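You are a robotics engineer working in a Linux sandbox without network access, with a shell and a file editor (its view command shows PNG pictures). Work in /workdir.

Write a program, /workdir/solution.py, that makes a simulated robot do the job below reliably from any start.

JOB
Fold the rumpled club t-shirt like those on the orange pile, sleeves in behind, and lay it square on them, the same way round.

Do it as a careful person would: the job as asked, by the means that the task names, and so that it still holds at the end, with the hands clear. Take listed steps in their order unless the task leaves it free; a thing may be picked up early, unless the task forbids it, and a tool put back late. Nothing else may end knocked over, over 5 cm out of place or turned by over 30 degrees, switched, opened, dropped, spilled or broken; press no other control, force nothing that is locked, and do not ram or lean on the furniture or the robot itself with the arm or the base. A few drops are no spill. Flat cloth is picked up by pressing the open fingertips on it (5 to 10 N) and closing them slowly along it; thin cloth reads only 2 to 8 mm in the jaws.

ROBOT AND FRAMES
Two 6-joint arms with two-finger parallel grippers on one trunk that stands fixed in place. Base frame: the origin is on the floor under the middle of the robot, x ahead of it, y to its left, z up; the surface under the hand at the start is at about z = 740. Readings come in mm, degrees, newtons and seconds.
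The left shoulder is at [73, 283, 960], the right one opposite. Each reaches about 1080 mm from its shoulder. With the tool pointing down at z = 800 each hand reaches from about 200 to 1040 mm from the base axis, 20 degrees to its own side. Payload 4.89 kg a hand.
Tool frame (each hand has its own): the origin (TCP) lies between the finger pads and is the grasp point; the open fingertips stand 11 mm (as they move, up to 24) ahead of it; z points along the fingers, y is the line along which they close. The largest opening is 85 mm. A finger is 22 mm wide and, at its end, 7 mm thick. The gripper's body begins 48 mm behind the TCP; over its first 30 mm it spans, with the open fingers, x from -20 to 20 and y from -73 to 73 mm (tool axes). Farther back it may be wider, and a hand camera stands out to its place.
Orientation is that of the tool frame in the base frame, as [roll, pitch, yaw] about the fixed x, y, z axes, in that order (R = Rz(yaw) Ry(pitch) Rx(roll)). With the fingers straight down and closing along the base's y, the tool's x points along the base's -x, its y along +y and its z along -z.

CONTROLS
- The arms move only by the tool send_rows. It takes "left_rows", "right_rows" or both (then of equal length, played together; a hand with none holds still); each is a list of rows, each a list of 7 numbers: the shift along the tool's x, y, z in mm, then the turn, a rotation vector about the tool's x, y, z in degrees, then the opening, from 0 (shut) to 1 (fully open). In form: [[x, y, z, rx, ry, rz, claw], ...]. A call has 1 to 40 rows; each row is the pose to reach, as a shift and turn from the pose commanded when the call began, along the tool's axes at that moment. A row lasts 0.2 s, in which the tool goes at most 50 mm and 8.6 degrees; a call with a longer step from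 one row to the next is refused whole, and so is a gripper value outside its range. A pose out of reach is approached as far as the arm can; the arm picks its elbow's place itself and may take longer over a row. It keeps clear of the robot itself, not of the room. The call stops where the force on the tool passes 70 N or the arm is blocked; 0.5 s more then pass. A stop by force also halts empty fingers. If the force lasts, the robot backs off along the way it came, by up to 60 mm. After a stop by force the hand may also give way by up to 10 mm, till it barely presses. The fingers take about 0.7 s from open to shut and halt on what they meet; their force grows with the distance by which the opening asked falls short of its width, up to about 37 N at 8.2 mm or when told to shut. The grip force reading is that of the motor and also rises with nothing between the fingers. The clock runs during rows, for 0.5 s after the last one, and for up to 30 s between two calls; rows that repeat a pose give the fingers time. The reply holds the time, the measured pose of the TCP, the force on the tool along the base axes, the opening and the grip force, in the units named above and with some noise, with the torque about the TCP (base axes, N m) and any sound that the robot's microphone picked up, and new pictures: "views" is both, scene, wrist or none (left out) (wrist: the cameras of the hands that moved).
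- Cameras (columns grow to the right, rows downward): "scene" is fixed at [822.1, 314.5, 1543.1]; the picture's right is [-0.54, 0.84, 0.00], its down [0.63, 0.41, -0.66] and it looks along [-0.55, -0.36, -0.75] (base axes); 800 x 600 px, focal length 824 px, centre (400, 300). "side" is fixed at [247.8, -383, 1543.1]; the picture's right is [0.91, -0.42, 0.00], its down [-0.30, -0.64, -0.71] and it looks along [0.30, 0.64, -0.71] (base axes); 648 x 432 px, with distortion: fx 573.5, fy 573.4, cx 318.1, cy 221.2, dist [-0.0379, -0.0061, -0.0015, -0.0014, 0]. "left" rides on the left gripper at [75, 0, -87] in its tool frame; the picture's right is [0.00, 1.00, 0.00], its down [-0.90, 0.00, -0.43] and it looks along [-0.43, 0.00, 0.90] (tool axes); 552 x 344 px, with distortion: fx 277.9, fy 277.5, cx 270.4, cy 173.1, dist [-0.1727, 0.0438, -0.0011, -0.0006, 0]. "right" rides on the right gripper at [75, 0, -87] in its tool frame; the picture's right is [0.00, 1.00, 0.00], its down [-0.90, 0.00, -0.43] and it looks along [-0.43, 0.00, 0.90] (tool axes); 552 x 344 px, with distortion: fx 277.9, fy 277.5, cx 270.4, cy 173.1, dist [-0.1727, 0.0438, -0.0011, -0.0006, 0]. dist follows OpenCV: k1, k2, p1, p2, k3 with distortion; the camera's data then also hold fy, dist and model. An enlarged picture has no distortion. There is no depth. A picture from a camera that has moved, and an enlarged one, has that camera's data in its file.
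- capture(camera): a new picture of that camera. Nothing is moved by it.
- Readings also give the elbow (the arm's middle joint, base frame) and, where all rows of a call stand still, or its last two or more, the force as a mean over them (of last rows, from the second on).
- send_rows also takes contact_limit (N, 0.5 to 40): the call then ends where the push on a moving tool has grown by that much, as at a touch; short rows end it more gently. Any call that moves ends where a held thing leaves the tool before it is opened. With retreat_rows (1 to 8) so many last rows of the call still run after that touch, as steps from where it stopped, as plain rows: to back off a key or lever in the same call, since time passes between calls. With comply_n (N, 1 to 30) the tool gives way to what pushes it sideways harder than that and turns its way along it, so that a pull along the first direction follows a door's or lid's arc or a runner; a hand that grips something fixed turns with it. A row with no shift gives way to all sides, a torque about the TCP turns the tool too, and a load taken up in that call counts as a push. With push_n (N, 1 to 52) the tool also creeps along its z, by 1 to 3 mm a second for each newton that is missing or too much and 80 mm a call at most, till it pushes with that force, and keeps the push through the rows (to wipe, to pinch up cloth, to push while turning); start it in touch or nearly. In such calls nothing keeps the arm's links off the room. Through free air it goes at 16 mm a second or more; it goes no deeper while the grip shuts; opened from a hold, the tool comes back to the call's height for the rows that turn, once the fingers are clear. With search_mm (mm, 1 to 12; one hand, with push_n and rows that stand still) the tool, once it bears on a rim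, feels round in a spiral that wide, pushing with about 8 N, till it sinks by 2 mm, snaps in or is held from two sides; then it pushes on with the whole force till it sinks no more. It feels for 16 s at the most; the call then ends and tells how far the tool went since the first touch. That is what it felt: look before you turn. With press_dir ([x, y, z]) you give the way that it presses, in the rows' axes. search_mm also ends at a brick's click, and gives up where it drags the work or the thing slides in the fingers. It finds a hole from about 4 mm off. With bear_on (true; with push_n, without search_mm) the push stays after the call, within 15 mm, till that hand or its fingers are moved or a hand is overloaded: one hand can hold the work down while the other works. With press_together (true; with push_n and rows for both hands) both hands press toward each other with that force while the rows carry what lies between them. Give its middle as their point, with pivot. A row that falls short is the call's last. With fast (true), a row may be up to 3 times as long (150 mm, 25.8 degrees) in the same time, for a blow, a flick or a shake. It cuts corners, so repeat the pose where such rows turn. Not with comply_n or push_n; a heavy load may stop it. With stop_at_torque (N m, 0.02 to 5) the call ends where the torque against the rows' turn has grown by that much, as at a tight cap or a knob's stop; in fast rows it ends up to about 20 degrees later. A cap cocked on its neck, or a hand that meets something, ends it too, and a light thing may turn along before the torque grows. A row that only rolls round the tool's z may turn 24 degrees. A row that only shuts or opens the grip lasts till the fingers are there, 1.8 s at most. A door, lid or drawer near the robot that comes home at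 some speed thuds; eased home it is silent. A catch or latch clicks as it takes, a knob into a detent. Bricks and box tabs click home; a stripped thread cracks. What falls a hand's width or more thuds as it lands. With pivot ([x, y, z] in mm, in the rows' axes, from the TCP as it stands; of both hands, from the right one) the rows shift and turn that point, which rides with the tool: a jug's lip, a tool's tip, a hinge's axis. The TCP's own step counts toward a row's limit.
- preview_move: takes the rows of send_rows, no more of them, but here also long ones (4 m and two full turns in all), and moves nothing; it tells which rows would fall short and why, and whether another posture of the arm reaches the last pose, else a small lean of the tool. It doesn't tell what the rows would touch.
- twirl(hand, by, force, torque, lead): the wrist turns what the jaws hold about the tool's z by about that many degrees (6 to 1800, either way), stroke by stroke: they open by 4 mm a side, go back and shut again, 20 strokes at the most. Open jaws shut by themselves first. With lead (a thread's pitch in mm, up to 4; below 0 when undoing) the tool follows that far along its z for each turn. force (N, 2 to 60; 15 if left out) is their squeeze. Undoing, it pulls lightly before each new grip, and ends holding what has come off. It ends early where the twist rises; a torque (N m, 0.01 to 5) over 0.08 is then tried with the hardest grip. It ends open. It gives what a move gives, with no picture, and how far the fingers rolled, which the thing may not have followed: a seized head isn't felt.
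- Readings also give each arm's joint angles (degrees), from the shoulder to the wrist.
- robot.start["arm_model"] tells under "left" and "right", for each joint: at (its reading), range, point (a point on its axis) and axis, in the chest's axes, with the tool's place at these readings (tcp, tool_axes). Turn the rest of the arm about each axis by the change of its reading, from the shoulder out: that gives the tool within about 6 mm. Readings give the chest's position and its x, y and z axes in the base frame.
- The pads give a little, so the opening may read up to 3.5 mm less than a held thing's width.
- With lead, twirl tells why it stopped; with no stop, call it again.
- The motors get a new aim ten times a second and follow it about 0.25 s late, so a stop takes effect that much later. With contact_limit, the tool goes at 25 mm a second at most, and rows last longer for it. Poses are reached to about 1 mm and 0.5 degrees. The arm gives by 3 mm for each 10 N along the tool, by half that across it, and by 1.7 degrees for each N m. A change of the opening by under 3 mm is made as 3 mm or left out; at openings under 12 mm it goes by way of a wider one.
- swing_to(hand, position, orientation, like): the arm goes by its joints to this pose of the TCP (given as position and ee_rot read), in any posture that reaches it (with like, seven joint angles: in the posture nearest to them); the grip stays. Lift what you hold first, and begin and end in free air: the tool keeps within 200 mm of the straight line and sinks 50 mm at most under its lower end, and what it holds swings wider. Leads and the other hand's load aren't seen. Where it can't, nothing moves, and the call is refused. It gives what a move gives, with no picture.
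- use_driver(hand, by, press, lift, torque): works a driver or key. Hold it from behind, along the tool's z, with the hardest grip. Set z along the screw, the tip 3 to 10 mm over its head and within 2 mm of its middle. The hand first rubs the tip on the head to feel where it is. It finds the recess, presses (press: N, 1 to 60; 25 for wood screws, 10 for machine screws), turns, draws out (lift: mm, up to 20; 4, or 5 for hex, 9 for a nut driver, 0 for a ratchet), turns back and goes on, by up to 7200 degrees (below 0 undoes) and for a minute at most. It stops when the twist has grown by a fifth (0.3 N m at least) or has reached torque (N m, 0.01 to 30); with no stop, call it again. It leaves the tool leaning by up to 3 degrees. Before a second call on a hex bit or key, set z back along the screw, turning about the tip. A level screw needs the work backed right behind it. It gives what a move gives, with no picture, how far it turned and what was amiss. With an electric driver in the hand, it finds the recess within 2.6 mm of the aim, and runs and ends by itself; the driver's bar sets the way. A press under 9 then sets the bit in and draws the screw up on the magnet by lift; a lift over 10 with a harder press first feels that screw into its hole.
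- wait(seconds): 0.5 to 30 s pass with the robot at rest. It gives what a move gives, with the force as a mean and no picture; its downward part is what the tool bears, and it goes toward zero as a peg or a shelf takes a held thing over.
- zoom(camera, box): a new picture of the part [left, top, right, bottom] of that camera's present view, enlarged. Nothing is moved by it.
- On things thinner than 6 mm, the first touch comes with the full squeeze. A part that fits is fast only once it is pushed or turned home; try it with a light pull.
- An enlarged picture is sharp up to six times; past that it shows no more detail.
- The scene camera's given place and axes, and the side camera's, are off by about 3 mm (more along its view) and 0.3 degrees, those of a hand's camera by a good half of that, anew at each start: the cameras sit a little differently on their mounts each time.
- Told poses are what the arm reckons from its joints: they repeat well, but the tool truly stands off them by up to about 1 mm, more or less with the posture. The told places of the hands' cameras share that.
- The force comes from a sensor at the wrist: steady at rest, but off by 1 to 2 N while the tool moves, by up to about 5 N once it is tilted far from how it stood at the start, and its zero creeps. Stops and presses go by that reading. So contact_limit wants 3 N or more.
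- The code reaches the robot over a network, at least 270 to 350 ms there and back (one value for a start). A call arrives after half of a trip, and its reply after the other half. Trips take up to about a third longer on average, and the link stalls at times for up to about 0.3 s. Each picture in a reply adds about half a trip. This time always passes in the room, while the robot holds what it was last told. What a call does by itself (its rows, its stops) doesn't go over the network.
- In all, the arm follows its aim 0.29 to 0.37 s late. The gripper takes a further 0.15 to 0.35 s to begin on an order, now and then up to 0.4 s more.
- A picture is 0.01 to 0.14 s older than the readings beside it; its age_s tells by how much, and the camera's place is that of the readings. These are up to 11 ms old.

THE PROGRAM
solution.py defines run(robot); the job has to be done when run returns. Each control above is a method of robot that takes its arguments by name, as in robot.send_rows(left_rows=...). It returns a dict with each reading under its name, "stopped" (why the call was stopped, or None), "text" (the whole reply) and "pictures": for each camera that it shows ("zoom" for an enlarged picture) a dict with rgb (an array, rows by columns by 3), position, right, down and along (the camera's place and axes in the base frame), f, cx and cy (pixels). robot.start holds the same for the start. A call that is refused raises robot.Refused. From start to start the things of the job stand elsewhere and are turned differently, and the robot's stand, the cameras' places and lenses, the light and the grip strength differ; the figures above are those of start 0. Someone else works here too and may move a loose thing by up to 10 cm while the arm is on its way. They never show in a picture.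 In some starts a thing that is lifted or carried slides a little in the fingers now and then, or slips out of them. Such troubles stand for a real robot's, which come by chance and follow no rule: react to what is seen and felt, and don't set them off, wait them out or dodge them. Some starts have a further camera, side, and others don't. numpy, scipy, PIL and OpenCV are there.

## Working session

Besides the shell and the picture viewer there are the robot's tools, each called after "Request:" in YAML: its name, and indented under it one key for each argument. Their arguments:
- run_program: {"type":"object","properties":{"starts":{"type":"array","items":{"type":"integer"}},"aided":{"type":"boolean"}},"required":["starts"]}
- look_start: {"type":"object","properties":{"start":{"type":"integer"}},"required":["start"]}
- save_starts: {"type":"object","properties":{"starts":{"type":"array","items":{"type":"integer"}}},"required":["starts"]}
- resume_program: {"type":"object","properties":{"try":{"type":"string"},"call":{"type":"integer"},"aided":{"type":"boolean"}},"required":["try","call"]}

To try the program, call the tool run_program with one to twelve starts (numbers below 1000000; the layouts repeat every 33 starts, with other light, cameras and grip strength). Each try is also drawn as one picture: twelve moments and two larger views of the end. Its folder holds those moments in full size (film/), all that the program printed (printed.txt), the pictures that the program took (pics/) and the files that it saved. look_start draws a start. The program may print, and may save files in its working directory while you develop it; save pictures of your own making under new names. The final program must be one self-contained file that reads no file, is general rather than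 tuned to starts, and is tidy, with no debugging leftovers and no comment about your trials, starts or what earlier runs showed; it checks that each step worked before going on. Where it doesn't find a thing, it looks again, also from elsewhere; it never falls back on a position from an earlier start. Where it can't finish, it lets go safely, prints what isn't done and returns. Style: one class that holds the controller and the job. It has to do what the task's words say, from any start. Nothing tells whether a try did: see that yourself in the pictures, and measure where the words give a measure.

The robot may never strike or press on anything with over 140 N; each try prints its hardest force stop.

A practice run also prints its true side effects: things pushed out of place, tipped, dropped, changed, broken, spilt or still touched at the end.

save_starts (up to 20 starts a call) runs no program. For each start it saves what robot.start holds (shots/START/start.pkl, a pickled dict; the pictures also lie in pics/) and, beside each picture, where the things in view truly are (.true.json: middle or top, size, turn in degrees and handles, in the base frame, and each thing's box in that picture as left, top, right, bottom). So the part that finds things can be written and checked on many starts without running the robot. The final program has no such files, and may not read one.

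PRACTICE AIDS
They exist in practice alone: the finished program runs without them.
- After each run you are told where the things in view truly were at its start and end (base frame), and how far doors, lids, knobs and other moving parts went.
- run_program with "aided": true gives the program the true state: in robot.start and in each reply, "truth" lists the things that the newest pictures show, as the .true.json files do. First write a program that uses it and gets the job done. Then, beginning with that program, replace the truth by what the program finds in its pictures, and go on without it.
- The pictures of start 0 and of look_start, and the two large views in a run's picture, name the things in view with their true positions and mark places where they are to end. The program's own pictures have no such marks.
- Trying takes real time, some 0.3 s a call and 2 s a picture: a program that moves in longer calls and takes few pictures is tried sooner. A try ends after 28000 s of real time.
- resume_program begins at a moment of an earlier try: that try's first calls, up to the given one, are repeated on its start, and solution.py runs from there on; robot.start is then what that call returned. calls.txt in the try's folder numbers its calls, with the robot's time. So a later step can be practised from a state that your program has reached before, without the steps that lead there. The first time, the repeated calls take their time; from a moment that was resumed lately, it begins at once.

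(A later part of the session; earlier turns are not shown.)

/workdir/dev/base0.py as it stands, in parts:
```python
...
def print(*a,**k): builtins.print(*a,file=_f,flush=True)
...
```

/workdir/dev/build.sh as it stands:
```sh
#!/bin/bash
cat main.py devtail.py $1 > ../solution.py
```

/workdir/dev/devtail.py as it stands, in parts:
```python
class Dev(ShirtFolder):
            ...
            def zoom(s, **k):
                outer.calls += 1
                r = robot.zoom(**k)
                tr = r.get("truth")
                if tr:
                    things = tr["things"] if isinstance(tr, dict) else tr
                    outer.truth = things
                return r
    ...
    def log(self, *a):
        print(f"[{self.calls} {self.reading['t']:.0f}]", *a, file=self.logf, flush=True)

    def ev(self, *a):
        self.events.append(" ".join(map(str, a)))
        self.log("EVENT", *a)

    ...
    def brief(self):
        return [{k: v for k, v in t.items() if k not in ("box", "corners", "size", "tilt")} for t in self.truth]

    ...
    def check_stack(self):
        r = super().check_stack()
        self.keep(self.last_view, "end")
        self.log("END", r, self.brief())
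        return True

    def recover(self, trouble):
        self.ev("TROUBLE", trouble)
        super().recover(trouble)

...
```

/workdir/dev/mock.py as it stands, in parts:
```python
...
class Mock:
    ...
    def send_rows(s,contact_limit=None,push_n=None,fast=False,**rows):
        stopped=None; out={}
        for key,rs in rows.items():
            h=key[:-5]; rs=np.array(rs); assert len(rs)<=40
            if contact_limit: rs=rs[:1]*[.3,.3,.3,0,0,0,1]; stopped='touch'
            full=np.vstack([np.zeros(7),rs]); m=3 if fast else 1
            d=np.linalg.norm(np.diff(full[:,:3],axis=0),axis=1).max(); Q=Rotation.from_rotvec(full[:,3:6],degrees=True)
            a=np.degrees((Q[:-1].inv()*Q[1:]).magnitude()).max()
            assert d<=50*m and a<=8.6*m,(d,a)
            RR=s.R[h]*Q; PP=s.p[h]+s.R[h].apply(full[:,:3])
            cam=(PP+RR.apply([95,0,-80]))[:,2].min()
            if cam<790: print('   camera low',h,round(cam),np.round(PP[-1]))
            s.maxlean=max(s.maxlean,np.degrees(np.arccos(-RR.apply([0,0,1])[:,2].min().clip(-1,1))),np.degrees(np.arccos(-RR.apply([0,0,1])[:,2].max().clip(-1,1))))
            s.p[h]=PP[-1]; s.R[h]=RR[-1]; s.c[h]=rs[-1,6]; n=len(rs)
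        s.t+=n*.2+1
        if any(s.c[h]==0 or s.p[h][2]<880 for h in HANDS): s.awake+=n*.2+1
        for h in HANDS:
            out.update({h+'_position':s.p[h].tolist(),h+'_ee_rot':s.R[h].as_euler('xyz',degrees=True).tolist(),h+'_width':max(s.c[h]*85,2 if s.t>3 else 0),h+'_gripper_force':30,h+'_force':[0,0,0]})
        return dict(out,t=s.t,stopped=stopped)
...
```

```bash
cd /workdir/dev; sed -n 296,530p main.py
```

```text
        idle = {hand: [self.parked(hand)] for hand in HANDS if hand not in grips}
        self.move({**above(TRAVEL - TABLE), **idle})
        self.move({hand: above(50)[hand] + above(28)[hand] + above(10)[hand] + above(0)[hand] for hand in grips})
        closing = {}
        for hand, grip in grips.items():
            widths = np.r_[np.linspace(grip.width, 12, int(grip.width / 6))[1:], 0, 0, 0]
            ways = np.minimum(np.arange(len(widths)) * 6.0, grip.width) / 2
            closing[hand] = [self.shifted(hand, grip.sweep * way, 0, width) for way, width in zip(ways, widths)]
        self.play(closing, push_n=6)
        loose = [hand for hand in grips if self.reading[hand + "_gripper_force"] < 12]
        if loose:
            self.play({hand: [self.shifted(hand, opening=3.2), self.shifted(hand, opening=0)] for hand in loose})
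        self.check_hold(grips)

    def let_go(self, ways, opening=32.0):
        """Opens the hands and lifts each off, brushing the freed edge along its way."""
        self.play({hand: [self.shifted(hand, 0j, 3, opening)] * 4 for hand in ways})
        paths = {}
        for hand, way in ways.items():
            off = self.drawn_in(hand, self.shifted(hand, 35 * way, 40))
            paths[hand] = [off, self.drawn_in(hand, make_pose(point_of(off), max(TRAVEL, off[2]), off[3], 0j, opening))]
        self.move(paths)

    def drawn_in(self, hand, pose):
        """The pose, shifted toward the hand's parking place as far as reach demands."""
        for point in np.linspace(point_of(pose), point_of(self.parked(hand)), 100):
            pose = make_pose(point, pose[2], pose[3], lean_of(pose), pose[6])
            if self.reaches({hand: [pose]}):
                break
        return pose

    def parked(self, hand):
        return make_pose(complex(*self.shoulder[hand][:2]) + 380, 1050, 0, 0j, OPEN)

    # ---------------------------------------------------------------- seeing

    def viewpoint(self, hand, target, height):
        """A pose from which the hand's camera looks down on the target, or toward it."""
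        for point in np.linspace(target, point_of(self.parked(hand)), 30):
            lean = 14 - np.degrees(np.arctan((target - point).real / (height + 100 - TABLE)))
            pose = make_pose(point + 30, height, 0, complex(lean), OPEN)
            reached = self.leaned(hand, pose)
            if reached is not None and abs(lean_of(reached[0]) - lean) < 1:
                break
        return pose

    def chart(self, hand, middle, z, region=None, half=520):
        """A map of the plane z at 1 mm a pixel, drawn from the hand's camera.

        With a region (points round it), that part is drawn from enlarged pictures.
        """
        lens = self.robot.start["pictures"][hand]
        rows, columns = lens["rgb"].shape[:2]
        corner = middle - half * (1 + 1j)
        view = SimpleNamespace(corner=corner, image=np.zeros((2 * half, 2 * half, 3), np.uint8),
                               seen=np.zeros((2 * half, 2 * half), bool))

        def draw(box):
            picture = self.robot.zoom(camera=hand, box=[int(v) for v in box])["pictures"]["zoom"]
            axes = np.array([picture["right"], picture["down"], picture["along"]], float)
            view.eye = np.array(picture["position"], float)
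            plane = np.c_[[0, 1, 0], [1, 0, 0], np.array([corner.real, corner.imag, z]) - view.eye]
            to_picture = np.array([[picture["f"], 0, picture["cx"]], [0, picture["f"], picture["cy"]], [0, 0, 1]])
            down, across = np.indices(picture["rgb"].shape[:2])
            down, across = (down - picture["cy"]) / picture["f"], (across - picture["cx"]) / picture["f"]
            past_fingers = ((down < 0.1) | (abs(across) < 0.32)) & (down < 0.5)
            layers = cv2.warpPerspective(np.dstack([picture["rgb"], 255 * past_fingers]).astype(np.uint8),
                                         to_picture @ axes @ plane, view.seen.shape,
                                         flags=cv2.INTER_LINEAR | cv2.WARP_INVERSE_MAP)
            fresh = layers[..., 3] == 255
            view.image[fresh], view.seen[fresh] = layers[..., :3][fresh], True
            return axes

        axes = draw([0, 0, columns, rows])
        if region is not None:
            rays = (np.c_[region.real, region.imag, np.full(len(region), z)] - view.eye) @ axes.T
            rays = rays[:, :2] / rays[:, 2:]
            pixels = lens["f"] * rays * (1 + lens["dist"][0] * np.minimum((rays ** 2).sum(1), 1))[:, None]
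            pixels += lens["cx"], lens["cy"]
            low, high = pixels.min(axis=0) - 12, pixels.max(axis=0) + 12
            size = np.array([columns, rows]) / 2.6
            counts = np.ceil((high - low) / (0.94 * size)).astype(int)
            for index in np.ndindex(*counts):
                start = low + (high - low) * (np.array(index) + 0.5) / counts - size / 2
                start = np.clip(start, 0, [columns, rows] - size)
                draw([*start, *(start + size)])
        red, green, blue = cv2.split(cv2.GaussianBlur(view.image.astype(np.float32), (0, 0), 1))
        view.orange = (blue < 0.45 * red) & (green < 0.72 * red) & (red > 30)
        return view

    @staticmethod
    def sample(view, layer, points):
        points = points - view.corner
        return map_coordinates(layer.astype(np.float32), [points.real, points.imag], order=1)

    def garments(self, view):
        """The orange patches of a map, largest first, each with its outline and its print."""
        solid = cv2.morphologyEx(view.orange.astype(np.uint8), cv2.MORPH_OPEN, np.ones((5, 5), np.uint8))
        contours = cv2.findContours(solid, cv2.RETR_EXTERNAL, cv2.CHAIN_APPROX_NONE)[0]
        unseen = cv2.dilate((~view.seen).astype(np.uint8), np.ones((9, 9), np.uint8), borderValue=1)
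        found = []
        for contour in sorted(contours, key=cv2.contourArea, reverse=True):
            if cv2.contourArea(contour) < 4000:
                break
            mask = cv2.drawContours(np.zeros_like(solid), [contour], -1, 1, cv2.FILLED) > 0
            red, green, _ = np.median(view.image[mask], axis=0)
            if green > 0.6 * red:
                continue
            white = np.argwhere(mask & ~view.orange & (view.image[..., 1] > 1.5 * green))
            line = gaussian_filter1d(contour[:, 0, ::-1].astype(float), 2, axis=0, mode="wrap")
            line = point_of(np.vstack([line, line[:1]])) + view.corner
            run = np.r_[0, np.cumsum(abs(np.diff(line)))]
            line = np.interp(np.arange(0, run[-1], 2), run, line)
            if (line.conj() * np.roll(line, -1)).imag.sum() < 0:
                line = line[::-1]
            found.append(SimpleNamespace(
                view=view, mask=mask, area=mask.sum(), outline=line, whole=not unseen[mask].any(),
                middle=complex(line.real.min() + line.real.max(), line.imag.min() + line.imag.max()) / 2,
                inward=1j * unit(np.roll(line, -6) - np.roll(line, 6) + 1e-9),
                logo=point_of(white.mean(axis=0)) + view.corner if len(white) > 600 else None))
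        return found

    @staticmethod
    def edge(points, stations):
        """How far the outline goes along its second axis, at stations along its first."""
        near = abs(points.real - np.reshape(stations, (-1, 1))) < 2.5
        return np.where(near, points.imag, -1e3).max(axis=1)

    def fit_box(self, outline, axis):
        """Middle, axis, length and width of a folded garment that lies about along the axis."""
        middle = outline.mean()
        for _ in range(3):
            local = (outline - middle) / axis
            stations = np.linspace(0.7 * local.real.min(), 0.7 * local.real.max(), 25)
            left, right = self.edge(local, stations), -self.edge(local.conj(), stations)
            slope, offset = np.polyfit(stations, (left + right) / 2, 1)
            width = np.median(left - right)
            across = np.linspace(-0.35, 0.35, 25) * width
            front = np.percentile(self.edge(1j * local, across), 75)
            back = -np.percentile(self.edge(-1j * local, across), 75)
            middle, axis = middle + axis * complex((front + back) / 2, offset), axis * unit(1 + 1j * slope)
        local = (outline - middle) / axis
        return SimpleNamespace(middle=middle, axis=axis, length=front - back, width=width,
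                               sticks_out=max(abs(local.real).max() - (front - back) / 2,
                                              abs(local.imag).max() - width / 2))

    def as_packet(self, garment):
        """The garment's box, its axis toward the collar, if it is folded with the print up."""
        if garment.logo is None or not garment.whole or not 38000 < garment.area < 72000:
            return None
        angle = cv2.minAreaRect(np.c_[garment.outline.real, garment.outline.imag].astype(np.float32))[2]
        axes = turn(angle + np.arange(0, 360, 90))
        box = self.fit_box(garment.outline, axes[((garment.outline.mean() - garment.logo) / axes).real.argmax()])
        box.logo = garment.logo
        return box if garment.area > 0.88 * box.length * box.width and box.sticks_out < 30 else None

    @staticmethod
    def rim(box, margin=0.0):
        """Points round a box."""
        corners = np.array([1 + 1j, -1 + 1j, -1 - 1j, 1 - 1j, 1 + 1j])
        points = np.interp(np.linspace(0, 4, 41), np.arange(5), corners)
        return box.middle + box.axis * (points.real * (box.length / 2 + margin)
                                        + 1j * points.imag * (box.width / 2 + margin))

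    def see_pile(self, hand, middle):
        """The pile's box from where the hand stands, if it shows whole and bare."""
        region = middle + 175 * turn(np.arange(0, 360, 45))
        boxes = map(self.as_packet, self.garments(self.chart(hand, middle, self.pile_top, region, 330)))
        return min(filter(None, boxes), key=lambda box: abs(box.middle - middle), default=None)

    def see_shirt(self, region=None):
        """The shirt on the table from where the leading hand stands, or None."""
        view = self.chart(self.lead, self.whereabouts, TABLE + 6, region)
        foot, eye = self.rim(self.pile, 10), point_of(view.eye)
        top = eye + (foot - eye) * (view.eye[2] - TABLE) / (view.eye[2] - self.pile_top)
        pile = np.r_[foot, top] - view.corner
        hidden = cv2.fillConvexPoly(np.zeros(view.seen.shape, np.uint8),
                                    cv2.convexHull(np.c_[pile.imag, pile.real].astype(np.int32)), 1)
        view.orange &= hidden == 0
        shirts = [g for g in self.garments(view) if g.middle.real > self.near_edge - 30]
        return shirts[0] if shirts and shirts[0].area > 9000 else None

    def look(self):
        """Raises both cameras, finds the pile anew and returns the shirt, or None."""
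        elsewhere = [self.place() + LENGTH / 2 + shift for shift in (0, 250j, -150j, 200)]
        shirt = None
        for attempt in range(6):
            side = HANDS[self.lead]
            over_shirt = self.viewpoint(self.lead, self.whereabouts, 1265)
            apart = max(0.0, 330 - side * (over_shirt[1] - self.pile.middle.imag))
            self.move({self.lead: [over_shirt],
                       self.aid: [self.viewpoint(self.aid, self.pile.middle - 1j * side * apart, 1130)]})
            if attempt == 0:
                pile = self.see_pile(self.aid, self.pile.middle)
                if pile and abs(pile.length - self.pile.length) + abs(pile.width - self.pile.width) < 20:
                    self.pile = pile
            shirt = self.see_shirt()
            if shirt is None and not elsewhere:
                return None
            if shirt is None:
                self.whereabouts = elsewhere.pop(0)
                continue
            centred = abs(shirt.middle - self.whereabouts) < (90 if shirt.whole else 20)
            self.whereabouts = shirt.middle
            if centred:
                break
        return shirt and self.see_shirt(shirt.outline)

    def table_edge(self, view, start, way, band):
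        """How far the table's top goes from the start, along the way."""
        stations = np.arange(0, 760, 3.0)
        points = start + way * (stations[:, None] + 1j * band)
        covered = cv2.dilate((view.orange | ~view.seen).astype(np.uint8), np.ones((41, 41), np.uint8))
        bare = self.sample(view, covered == 0, points) > 0.99
        colour = np.log(np.dstack([self.sample(view, cv2.blur(view.image[..., c], (3, 3)), points)
                                   for c in range(3)]) + 5)
        reached = 0.0
        for i in range(2, len(stations) - 2):
            usable = bare[i - 2] & bare[i + 2]
            if usable.sum() >= 8:
                reached = stations[i]
                if abs(np.median((colour[i + 2] - colour[i - 2])[usable], axis=0)).max() > 0.2:
                    return reached + 6
        return reached

    def survey(self):
        """Finds the pile, its height, the shirt and the table's edges."""
        self.play({hand: [self.shifted(hand, opening=0)] for hand in HANDS})
        self.empty_width = {hand: self.reading[hand + "_width"] for hand in HANDS}
        for spot in (470 + 260j, 640 + 200j, 470 + 480j, 700 + 380j):
            spots = {"left": spot, "right": spot.conjugate()}
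            self.move({hand: [self.viewpoint(hand, spots[hand], 1275)] for hand in HANDS})
            seen = [g for hand in HANDS for g in self.garments(self.chart(hand, spots[hand] + 100, self.pile_top))]
            printed = [g for g in seen if g.logo is not None]
            if not printed:
```

```bash
cd /workdir/dev; sed -n 530,745p main.py
```

```text
            if not printed:
                continue
            pile = max(printed, key=lambda g: (self.as_packet(g) is not None, g.area))
            others = [g for g in seen if abs(g.middle - pile.middle) > 170 and g.middle.real > 200]
            if others:
                self.whereabouts = max(others, key=lambda g: g.area).middle
                self.lead, self.aid = sorted(HANDS, key=lambda h: HANDS[h] * (pile.middle - self.whereabouts).imag)
                if self.measure_pile(pile.middle):
                    break
        else:
            raise RuntimeError("the pile and the shirt were not both found")
        side = HANDS[self.lead]
        self.move({self.lead: [self.viewpoint(self.lead, 470 + 1j * (self.whereabouts.imag + side * 150), 1275)],
                   self.aid: [self.parked(self.aid)]})
        view = self.chart(self.lead, self.whereabouts, TABLE, half=800)
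        band = np.arange(-200, 200, 8.0)
        self.near_edge = self.whereabouts.real - self.table_edge(view, self.whereabouts, -1, band)
        start = complex(self.near_edge + 230, self.whereabouts.imag)
        self.side_edge = start.imag + side * self.table_edge(view, start, 1j * side, band)
        start = complex(self.near_edge + 420, start.imag)
        self.move({self.lead: [self.viewpoint(self.lead, start, 1240)]})
        self.wall = start.real + self.table_edge(self.chart(self.lead, start, TABLE, half=800), start, 1, band)

    def measure_pile(self, middle):
        """Looks at the pile from two places; the print's shift between them gives its height."""
        sights = []
        for shift in (-140, 0):
            self.move({self.aid: [self.viewpoint(self.aid, middle + shift, 1130)], self.lead: [self.parked(self.lead)]})
            garments = self.garments(view := self.chart(self.aid, middle, self.pile_top, middle + 120 * turn(
                np.arange(0, 360, 90)), 330))
            sights += [(view.eye, g.logo) for g in garments if g.logo is not None and abs(g.logo - middle) < 150][:1]
        if len(sights) == 2:
            slopes = [(logo - point_of(eye)) / (eye[2] - self.pile_top) for eye, logo in sights]
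            rise = ((sights[0][1] - sights[1][1]) / (slopes[0] - slopes[1])).real
            self.pile_top = float(np.clip(self.pile_top + rise, TABLE + 15, TABLE + 120))
        self.pile = self.see_pile(self.aid, middle)
        return self.pile is not None

    # ----------------------------------------------------- reading the cloth

    @staticmethod
    def corners(shirt, span=10):
        """Indices of the outline's convex corners, and how sharply it turns at each point."""
        line = shirt.outline
        bend = heading((np.roll(line, -span) - line) / (line - np.roll(line, span) + 1e-9))
        return np.flatnonzero((bend > 35) & (bend == maximum_filter1d(bend, 2 * span + 1, mode="wrap"))), bend

    def straight_edges(self, shirt):
        """Runs of the outline, from corner to corner, that could be the hem or much of it."""
        corners, count = self.corners(shirt)[0], len(shirt.outline)
        for first in corners:
            for last in corners:
                run = (first + np.arange((last - first) % count + 1)) % count
                points = shirt.outline[run]
                chord = points[-1] - points[0]
                if 170 < abs(chord) < HEM + 35 and 2 * len(run) < 1.2 * abs(chord):
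                    if abs(((points - points[0]) / unit(chord)).imag).max() < 50:
                        yield run

    def body(self, shirt, run):
        """The shirt's frame if the run is its hem and the body lies spread behind it."""
        first, last = shirt.outline[run[[0, -1]]]
        origin, axis = (first + last) / 2, 1j * unit(last - first)
        stations = np.arange(25, 235, 10.0)
        for _ in range(2):
            local = (shirt.outline - origin) / axis
            left, right = self.edge(local, stations), -self.edge(local.conj(), stations)
            if (left - right).min() < HEM - 45 or (left - right).max() > HEM + 45:
                return None
            slope, offset = np.polyfit(stations, (left + right) / 2, 1)
            hem = -self.edge(-1j * local, np.arange(-140, 141, 20.0))
            origin, axis = origin + axis * complex(np.median(hem), offset), axis * unit(1 + 1j * slope)
        local = (shirt.outline - origin) / axis
        top = self.edge(1j * local, np.arange(-120, 121, 5.0))
        upper = local.imag[local.real > 0.55 * LENGTH]
        if len(upper) == 0 or local.real.min() < -40:
            return None
        neck = top[10:24].max(), top[25:39].max()
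        return SimpleNamespace(origin=origin, axis=axis, run=run, length=np.mean(neck), flaw=max(
            (HEM - (left - right).min()) / 14, np.ptp(hem) / 22, (LENGTH - min(neck)) / 17,
            (LENGTH - 30 - min(top[3], top[-4])) / 22, (SPAN / 2 - min(upper.max(), -upper.min())) / 80))

    def stitched_edge(self, shirt):
        """The run of the outline with the hem's stitches along it and smooth cloth behind."""
        view = shirt.view
        shade = np.log(view.image[..., :2].sum(axis=2) + 5.0)
        points = shirt.outline[:, None] + shirt.inward[:, None] * np.arange(90)
        band = gaussian_filter1d(gaussian_filter1d(self.sample(view, shade, points), 5, axis=0, mode="wrap"), 0.8)
        groove = (np.minimum(band[:, 4:18], band[:, 14:28]) - band[:, 9:23]).max(axis=1)
        stitched = np.clip((groove - 0.015) / 0.03, 0, 1)
        smooth = np.clip(1.6 - abs(band[:, 36:] - band[:, 30:-6]).max(axis=1) / 0.16, 0, 1)

        def merit(run):
            chord = abs(shirt.outline[run[0]] - shirt.outline[run[-1]])
            return stitched[run[8:-8]].mean() * (0.3 + 0.7 * smooth[run[12:-12]].mean()) * min(1, chord / 300)

        run = max(self.straight_edges(shirt), key=merit, default=None)
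        return run if run is not None and merit(run) > 0.5 else None

    # ------------------------------------------------------------- spreading

    def place(self, half=0.0, margin=40.0, back=0.0):
        """Where the collar goes so that the spread shirt, hem far, and the hands keep off the pile."""
        side, x = HANDS[self.lead], max(self.near_edge + 35, 300) - back
        rim = self.rim(self.pile, margin)
        room = np.maximum(np.interp(rim.real - x, [100, 200, 225], [SPAN / 2, 230, 180]), half + 20)
        y = max(60, (side * rim.imag + room).max())
        return complex(x, side * min(y, side * self.side_edge - SPAN / 2))

    @staticmethod
    def abreast(stops, half, yaws):
        """Paths for two hands side by side, through stops of (middle, z, way ahead, lean ahead)."""
        return {hand: [make_pose(middle + 1j * HANDS[hand] * way * half, z, yaw + heading(way), lean * way)
                       for middle, z, way, lean in stops] for hand, yaw in yaws.items()}

    def held_pair(self):
        """Middle, way ahead and half distance of the two hands, and their yaws against that way."""
        left, right = self.pose("left"), self.pose("right")
        across = point_of(left) - point_of(right)
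        way = unit(across) / 1j
        return (point_of(left + right) / 2, way, abs(across) / 2,
                {"left": left[3] - heading(way), "right": right[3] - heading(way)})

    @staticmethod
    def lay_stops(start, way, length, run):
        """The hands' way from hanging the cloth over the start to setting its held edge down."""
        return [(start - 85 * way, TABLE + length + 50, way, 10), (start + 10 * way, TABLE + run - 35, way, 10),
                (start + (run - 35) * way, TABLE + 30, way, 10), (start + run * way, TABLE + 12, way, 10)]

    def lay_plan(self, length, half, yaws, sideways=False):
        """Start, way and run of the roomiest lay that both hands reach; None if there is none."""
        if sideways:
            way = -1j * HANDS[self.lead]
            plans = [(self.place() + 170 + (150 - run) * way, way, run) for run in range(460, 200, -40)]
        else:
            rooms = [(40, 0), (30, 0)] + [(22, back) for back in range(0, 200, 10)]
            plans = [(self.place(half, margin, back), 1 + 0j, length) for margin, back in rooms]
        for start, way, run in plans:
            stops = [(start, HANG, way, 0)] + self.lay_stops(start, way, length, run)
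            if self.reaches(self.abreast(stops, half, yaws), ARM_GAP):
                return start, way, run
        return None

    def hang_and_lay(self, length, widest, yaws=None, shake=False, rock=False, sideways=False):
        """Lifts what both hands hold, pulls it taut, and lays it out along the table."""
        middle, way, half, held_yaws = self.held_pair()
        lift = self.abreast([(middle, TABLE + 110, way, 0)], half, held_yaws)
        yaws = yaws or held_yaws
        plan = self.lay_plan(length, half, yaws, sideways)
        if plan is None:
            raise RuntimeError("there is no place in reach to lay the shirt out")
        hanging = [(plan[0], HANG - 40, plan[1], 0)]
        up = self.abreast(hanging, half, yaws)
        self.move({hand: [self.drawn_in(hand, *lift[hand])] + up[hand] for hand in HANDS})
        self.check_hold(HANDS)
        self.move(self.abreast(hanging, max(half, widest / 2), yaws), contact_limit=3.5)
        half = self.held_pair()[2] - 3
        start, way, run = self.lay_plan(length, half, yaws, sideways) or plan
        if shake:
            self.move(self.abreast([(start, HANG - drop, way, 0) for drop in (145, 0) * 3], half, yaws), 148, fast=True)
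        if rock:
            self.rock(start, length, half, yaws)
        self.move(self.abreast(self.lay_stops(start, way, length, run), half, yaws))
        self.check_hold(HANDS)
        self.whereabouts = start + way * run / 2
        self.let_go(dict.fromkeys(HANDS, way))

    def rock(self, start, length, half, yaws):
        """Lays the hanging shirt's shoulders down the other way first, so that the sleeves fall open."""
        for ahead in range(260, 100, -20):
            collar = complex(start.real + ahead, self.place(SPAN / 2 - 20, 10).imag)
            stops = [(collar + 85, TABLE + length + 50), (collar - 10, TABLE + length - 35),
                     (collar - 280, TABLE + length - 300), (collar - 280, TABLE + length - 300),
                     (collar - 60, TABLE + length - 20)] + 4 * [(start, HANG - 40)]
            paths = self.abreast([(middle, z, 1 + 0j, 0) for middle, z in stops], half, yaws)
            if self.reaches(paths):
                self.move(paths)
                return

    def tips(self, shirt):
        """Grips across the outline's outlying tips, each with its merit."""
        line, rim = shirt.outline, self.rim(self.pile)
        corners, bend = self.corners(shirt, 16)
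        for index in corners:
            out = unit(line[index] - (line[index - 16] + line[(index + 16) % len(line)]) / 2)
            spot = line[index] - 20 * out
            if abs(spot - rim).min() > 45 and spot.real > self.near_edge + 35:
                sweep = 1j * out
                yield (self.grip(spot + 26 * sweep, sweep, 52, 8 * out),
                       min(bend[index], 110) + 0.5 * abs(line[index] - line.mean()))

    def toss(self, shirt):
        """Opens a crumpled shirt by two of its tips, or draws it out by one."""
        chance = 0.3 if self.tries["toss"] else 0.0
        self.tries["toss"] += 1
        tips = [(grip, merit * self.rng.uniform(1 - chance, 1 + chance)) for grip, merit in self.tips(shirt)]
        pairs = []
        for left, left_merit in tips:
            for right, right_merit in tips:
                across = left.spot - 26 * left.sweep - right.spot + 26 * right.sweep
                grips = {"left": left, "right": right}
                if abs(across) > 172 and unit(across).imag > 0.25 and self.stances(grips):
                    pairs.append((left_merit + right_merit + 0.5 * abs(across), grips))
        if pairs:
            self.pinch(max(pairs, key=lambda pair: pair[0])[1])
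            self.hang_and_lay(410, 580, {"left": -90, "right": 90}, shake=True)
            return
        for grip, _ in sorted(tips, key=lambda tip: -tip[1]):
            for hand in (self.lead, self.aid):
                if self.stance(hand, grip) is not None:
                    self.pinch({hand: grip})
                    self.draw_out(hand)
                    return
        raise RuntimeError("no tip of the shirt is in reach")

    def draw_out(self, hand):
```

```bash
cd /workdir/dev; sed -n 268,300p main.py; sed -i "s/stopped='touch'/stopped='the push grew by as much as was asked'/" mock.py; nproc; (for g in "0 1 2 3 4" "5 6 7 8 9" "10 11 12 13 14" "15 16 17 18 19"; do python3 mock.py $g 2>&1 | grep -v "^  File\|^    \|Traceback" > m_$(echo $g | cut -c1-2 | tr -d ' ').txt & done; wait); cat m_0.txt m_5.txt m_10.txt m_15.txt | cut -c1-330
```

```text
        if poses is None:
            return None
        pose[4:6] = max(poses[:, 4:6], key=np.linalg.norm)
        rotation = self.tool(pose[None])[1][0]
        finger = 57.15 * np.sqrt(1 - (grip.width / 114.3 - 0.092) ** 2) - 32.4 - TIP
        tips = rotation.apply([[x, y * (grip.width / 2 + 7), finger] for x in (-11, 11) for y in (-1, 1)])
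        pose[2] -= tips[:, 2].min() + 1
        return pose if self.hand_fits(pose) else None

    def stances(self, grips):
        """A stance for each hand, with the cameras turned apart; None if the hands cannot take them."""
        middle = np.mean([grip.spot for grip in grips.values()])
        apart = len(grips) == 2 and abs(grips["left"].spot - middle) < 160
        stances = {hand: self.stance(hand, grip, grip.spot - middle if apart else None)
                   for hand, grip in grips.items()}
        if any(stance is None for stance in stances.values()):
            return None
        return stances if self.reaches({hand: [stance] for hand, stance in stances.items()}, ARM_GAP - 5) else None

    def pinch(self, grips):
        """Pinches the cloth up with one hand or both."""
        stances = self.stances(grips)
        if stances is None:
            raise RuntimeError("the cloth is out of reach")

        def above(height):
            return {hand: [self.drawn_in(hand, stance + make_pose(0j, height, 0))] for hand, stance in stances.items()}

        idle = {hand: [self.parked(hand)] for hand in HANDS if hand not in grips}
        self.move({**above(TRAVEL - TABLE), **idle})
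        self.move({hand: above(50)[hand] + above(28)[hand] + above(10)[hand] + above(0)[hand] for hand in grips})
        closing = {}
        for hand, grip in grips.items():
2
The shirt lies folded on the pile.
0 near 226 210 wall 931 side 659 656 top 781 place (300+134j) t 197 awake 93 zooms 75 gap 30 lean 30 ['toss 730', 'hem 787', 'flap lr', 'flap lr', 'half 666', 'stack']
The shirt lies folded on the pile.
1 near 225 210 wall 933 side 654 650 top 780 place (300+60j) t 200 awake 95 zooms 75 gap 35 lean 30 ['toss 730', 'hem 787', 'flap lr', 'flap lr', 'half 666', 'stack']
The shirt lies folded on the pile.
2 near 357 360 wall 1080 side 807 804 top 782 place (392+233j) t 231 awake 115 zooms 75 gap 70 lean 30 ['toss 822', 'hem 879', 'flap ll', 'flap ll', 'half 758', 'stack']
The shirt lies folded on the pile.
3 near 225 210 wall 933 side 550 548 top 781 place (300+60j) t 202 awake 95 zooms 75 gap 35 lean 30 ['toss 730', 'hem 787', 'flap lr', 'flap lr', 'half 666', 'stack']
The shirt lies folded on the pile.
4 near 306 310 wall 1032 side 653 650 top 782 place (341+60j) t 215 awake 104 zooms 75 gap 31 lean 30 ['toss 771', 'hem 828', 'flap ll', 'flap lr', 'half 708', 'stack']
The shirt lies folded on the pile.
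5 near 225 210 wall 933 side 603 600 top 781 place (300+60j) t 200 awake 95 zooms 75 gap 33 lean 30 ['toss 730', 'hem 787', 'flap lr', 'flap lr', 'half 666', 'stack']
The shirt lies folded on the pile.
6 near 227 210 wall 932 side 652 648 top 781 place (300+60j) t 200 awake 94 zooms 75 gap 35 lean 30 ['toss 730', 'hem 787', 'flap lr', 'flap lr', 'half 666', 'stack']
The shirt lies folded on the pile.
7 near 226 210 wall 931 side 652 648 top 780 place (300+60j) t 199 awake 94 zooms 75 gap 30 lean 30 ['toss 730', 'hem 787', 'flap lr', 'flap lr', 'half 666', 'stack']
The shirt lies folded on the pile.
8 near 258 260 wall 984 side 600 598 top 781 place (300+117j) t 200 awake 95 zooms 75 gap 31 lean 30 ['toss 730', 'hem 787', 'flap lr', 'flap lr', 'half 666', 'stack']
The shirt lies folded on the pile.
9 near 224 210 wall 932 side 750 748 top 781 place (300+130j) t 200 awake 94 zooms 75 gap 32 lean 30 ['toss 730', 'hem 787', 'flap lr', 'flap lr', 'half 666', 'stack']
The shirt lies folded on the pile.
10 near 226 210 wall 934 side 850 848 top 781 place (300+198j) t 228 awake 114 zooms 75 gap 35 lean 30 ['toss 730', 'hem 787', 'flap ll', 'flap ll', 'half 666', 'stack']
The shirt lies folded on the pile.
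11 near 257 260 wall 983 side 606 602 top 782 place (300+60j) t 201 awake 95 zooms 75 gap 35 lean 30 ['toss 730', 'hem 787', 'flap lr', 'flap lr', 'half 666', 'stack']
The shirt lies folded on the pile.
12 near 224 210 wall 932 side 656 652 top 781 place (300+111j) t 197 awake 93 zooms 75 gap 32 lean 30 ['toss 730', 'hem 787', 'flap lr', 'flap lr', 'half 666', 'stack']
The shirt lies folded on the pile.
13 near 224 210 wall 932 side 651 648 top 781 place (300+150j) t 213 awake 104 zooms 75 gap 40 lean 30 ['toss 730', 'hem 787', 'flap lr', 'flap ll', 'half 666', 'stack']
The shirt lies folded on the pile.
14 near 226 210 wall 934 side 750 748 top 780 place (300+60j) t 198 awake 94 zooms 75 gap 35 lean 31 ['toss 730', 'hem 787', 'flap lr', 'flap lr', 'half 666', 'stack']
The shirt lies folded on the pile.
15 near 458 460 wall 1184 side 897 896 top 781 place (493+366j) t 255 awake 123 zooms 88 gap 33 lean 35 ['toss 893', 'hem 920', 'drag 66', 'flap ll', 'flap ll', 'half 767', 'stack']
The shirt lies folded on the pile.
16 near 224 210 wall 932 side 654 650 top 782 place (300+124j) t 200 awake 94 zooms 75 gap 30 lean 30 ['toss 730', 'hem 787', 'flap lr', 'flap lr', 'half 666', 'stack']
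The shirt lies folded on the pile.
17 near 306 310 wall 1032 side 757 756 top 780 place (341+140j) t 228 awake 113 zooms 75 gap 70 lean 30 ['toss 771', 'hem 828', 'flap ll', 'flap ll', 'half 707', 'stack']
The shirt lies folded on the pile.
18 near 359 360 wall 1082 side 998 996 top 780 place (394+402j) t 225 awake 107 zooms 77 gap 48 lean 35 ['toss 824', 'hem 881', 'flap ll', 'flap ll', 'half 720', 'stack']
The shirt lies folded on the pile.
19 near 255 260 wall 984 side 598 596 top 782 place (300+101j) t 200 awake 95 zooms 75 gap 32 lean 30 ['toss 730', 'hem 787', 'flap lr', 'flap lr', 'half 666', 'stack']
```

```bash
cd /workdir/dev; python3 - <<'E'
s=open('devtail.py').read()
s=s.replace('''        self.log("END", r, self.brief())
''','''        self.log("END", r, self.brief())
        self.side_shot("end")
''')
s=s.replace('''    def recover(self, trouble):
        self.ev(''','''    def side_shot(self, tag, middle=None, z=None):
        c = self.robot.start["pictures"]["scene"]
        middle = self.pile.middle if middle is None else middle
        q = np.array([c["right"], c["down"], c["along"]]) @ (np.array([middle.real, middle.imag, z or self.pile_top]) - c["position"])
        u, v = c["f"] * q[0] / q[2] + c["cx"], c["f"] * q[1] / q[2] + c["cy"]
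        u, v = int(np.clip(u, 160, 640)), int(np.clip(v, 120, 480))
        p = self.robot.zoom(camera="scene", box=[u - 160, v - 120, u + 160, v + 120])["pictures"]["zoom"]
        cv2.imwrite(f"s{self.n:02d}_{tag}.png", p["rgb"][..., ::-1])

    def recover(self, trouble):
        self.ev(''')
open('devtail.py','w').write(s)
E
cat > var.py <<'E'

KEYS = {0:(529,328),1:(590,268),2:(548,456),3:(607,138),4:(630,282),5:(526,192),6:(530,309),7:(542,321),8:(535,166),9:(502,451),10:(455,387),11:(536,164),12:(578,276),13:(590,251),14:(532,386),15:(456,469),16:(659,319),17:(601,428),18:(495,548),19:(622,249)}
VAR = {0:(1,0,2,17), 1:(1,0,2,24), 2:(1,0,2,17), 3:(0,0,2,24), 7:(1,1,2,17), 8:(0,0,2,17), 10:(1,0,2,24), 11:(1,0,2,17), 13:(0,0,2,17), 15:(1,0,2,17), 17:(0,0,2,24), 18:(1,0,2,24)}
_run = run
def run(robot):
    global ROCK, ONE_HAND, HEM_TAPER, SHOULDER_TAPER
    p = robot.start["left_position"]
    k = min(KEYS, key=lambda k: abs(KEYS[k][0]-p[0]) + abs(KEYS[k][1]-p[1]))
    ROCK, ONE_HAND, HEM_TAPER, SHOULDER_TAPER = VAR[k]
    print(k, VAR[k])
    _run(robot)
E
./build.sh var.py; python3 -c "import ast;ast.parse(open('../solution.py').read())"; cat t3.py; cat vs.py; cat meas.py
```

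```text
import sys,os
ks=list(map(int,sys.argv[1:])); sys.argv=['x']
from mock import *
import importlib.util
spec=importlib.util.spec_from_file_location('sol','/workdir/solution.py'); sol=importlib.util.module_from_spec(spec); spec.loader.exec_module(sol)
for k in ks:
    m=Mock(k); os.makedirs('/tmp/t3',exist_ok=True); os.chdir('/tmp/t3')
    sol.MOST_EVENTS=2; sol.run(m); os.chdir('/workdir/dev')
import sys
from util import *
import __main__
from types import SimpleNamespace
# vs.py run starts tagfilter cols size crop [idx...]
def load(f):
    d=pickle.load(open(f.replace('.png','.pkl'),'rb')); d['image']=cv2.imread(f)[:,:,::-1]; return d
def crop(d,c,half):
    im=d['image']; o=c-d['corner']; M=np.float32([[0,-1,0],[-1,0,0]])
    # output pixel (u,v): x=c.x+half-v ; y=c.y+half-u ; source (col=y-corner.y,row=x-corner.x)
    M=np.float32([[-1,0,o.imag+half],[0,-1,o.real+half]])
    return cv2.warpAffine(np.ascontiguousarray(im),M,(2*half,2*half),flags=cv2.WARP_INVERSE_MAP|cv2.INTER_LINEAR)
if __name__=='__main__':
    a=sys.argv; ims=[];lab=[]
    for k in a[2].split(','):
        fs=sorted(f for f in glob.glob(f'../runs/{a[1]}_start{k}/v*.png') if any(t in f[-12:] for t in a[3].split(',')))
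        if len(a)>7: fs=[fs[int(i)] for i in a[7].split(',') if -len(fs)<=int(i)<len(fs)]
        for f in fs:
            d=load(f); c=d['corner']+d['shape'][0]/2*(1+1j)
            im=crop(d,c,int(a[6])); S=int(a[5])
            ims.append(cv2.resize(im,(S,S),interpolation=cv2.INTER_AREA if S<im.shape[0] else cv2.INTER_CUBIC)); lab.append(k+' '+os.path.basename(f)[:-4])
    save('../pics/a.png',montage(ims,int(a[4]),lab))
import sys
from vs import *
from t1 import Fake
from main import *
F=ShirtFolder(Fake())
def view(d):
    v=SimpleNamespace(corner=d['corner'],image=np.ascontiguousarray(d['image']),eye=d['eye'],seen=np.unpackbits(d['seen'])[:d['shape'][0]*d['shape'][1]].reshape(d['shape'])>0)
    red,green,blue=cv2.split(cv2.GaussianBlur(v.image.astype(np.float32),(0,0),1))
    v.orange=(blue<0.45*red)&(green<0.72*red)&(red>30)
    return v
def centre_garment(d):
    v=view(d); c=d['corner']+d['shape'][0]/2*(1+1j)
    return min(F.garments(v),key=lambda g:abs(g.middle-c))
def prof(l,st): return ' '.join(f'{a:.0f}/{b:.0f}' for a,b in zip(F.edge(l,st),F.edge(l.conj(),st)))
if __name__=='__main__':
  run=sys.argv[1]
  for k in sys.argv[2].split(','):
    fs=sorted(glob.glob(f'../runs/{run}_start{k}/v*.png'))
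    if 'end' not in fs[-1]: continue
    d=load(fs[-3]); g=centre_garment(d); fr=d['frame']
    print(k,'strip ',prof((g.outline-fr.origin)/fr.axis,[20,120,240,340,400,435]), 'top',[t['top_z'] for t in d['truth'] if 'top_z' in t])
    d=load(fs[-2]); g=centre_garment(d); b=F.as_packet(g)
    print('   packet',prof((g.outline-b.middle)/b.axis,[-90,-40,0,40,70,90]),'L',round(b.length),'top',[t['top_z'] for t in d['truth'] if 'top_z' in t])
    d=load(fs[-1]); g=centre_garment(d); pl=[t for t in d['truth'] if t['name']!='orange t-shirt'][0]
    e=complex(*d['eye'][:2]); o=e+(g.outline-e)*(d['eye'][2]-793)/(d['eye'][2]-d['top'])
    l=(o-complex(*pl['centre'][:2]))/turn(pl['yaw']+90)
    print('   end   ',prof(l,[-90,-40,0,40,70,90]),'x',round(l.real.min()),round(l.real.max()),'y',round(l.imag.min()),round(l.imag.max()),'top',[t['top_z'] for t in d['truth'] if 'top_z' in t])
```

```bash
cd /workdir/dev; python3 t3.py 0 2>&1 | tail -3
```

```text
0 (1, 0, 2, 17)
['toss', 'toss'] 226.4148792674785 659.4006351585876
```

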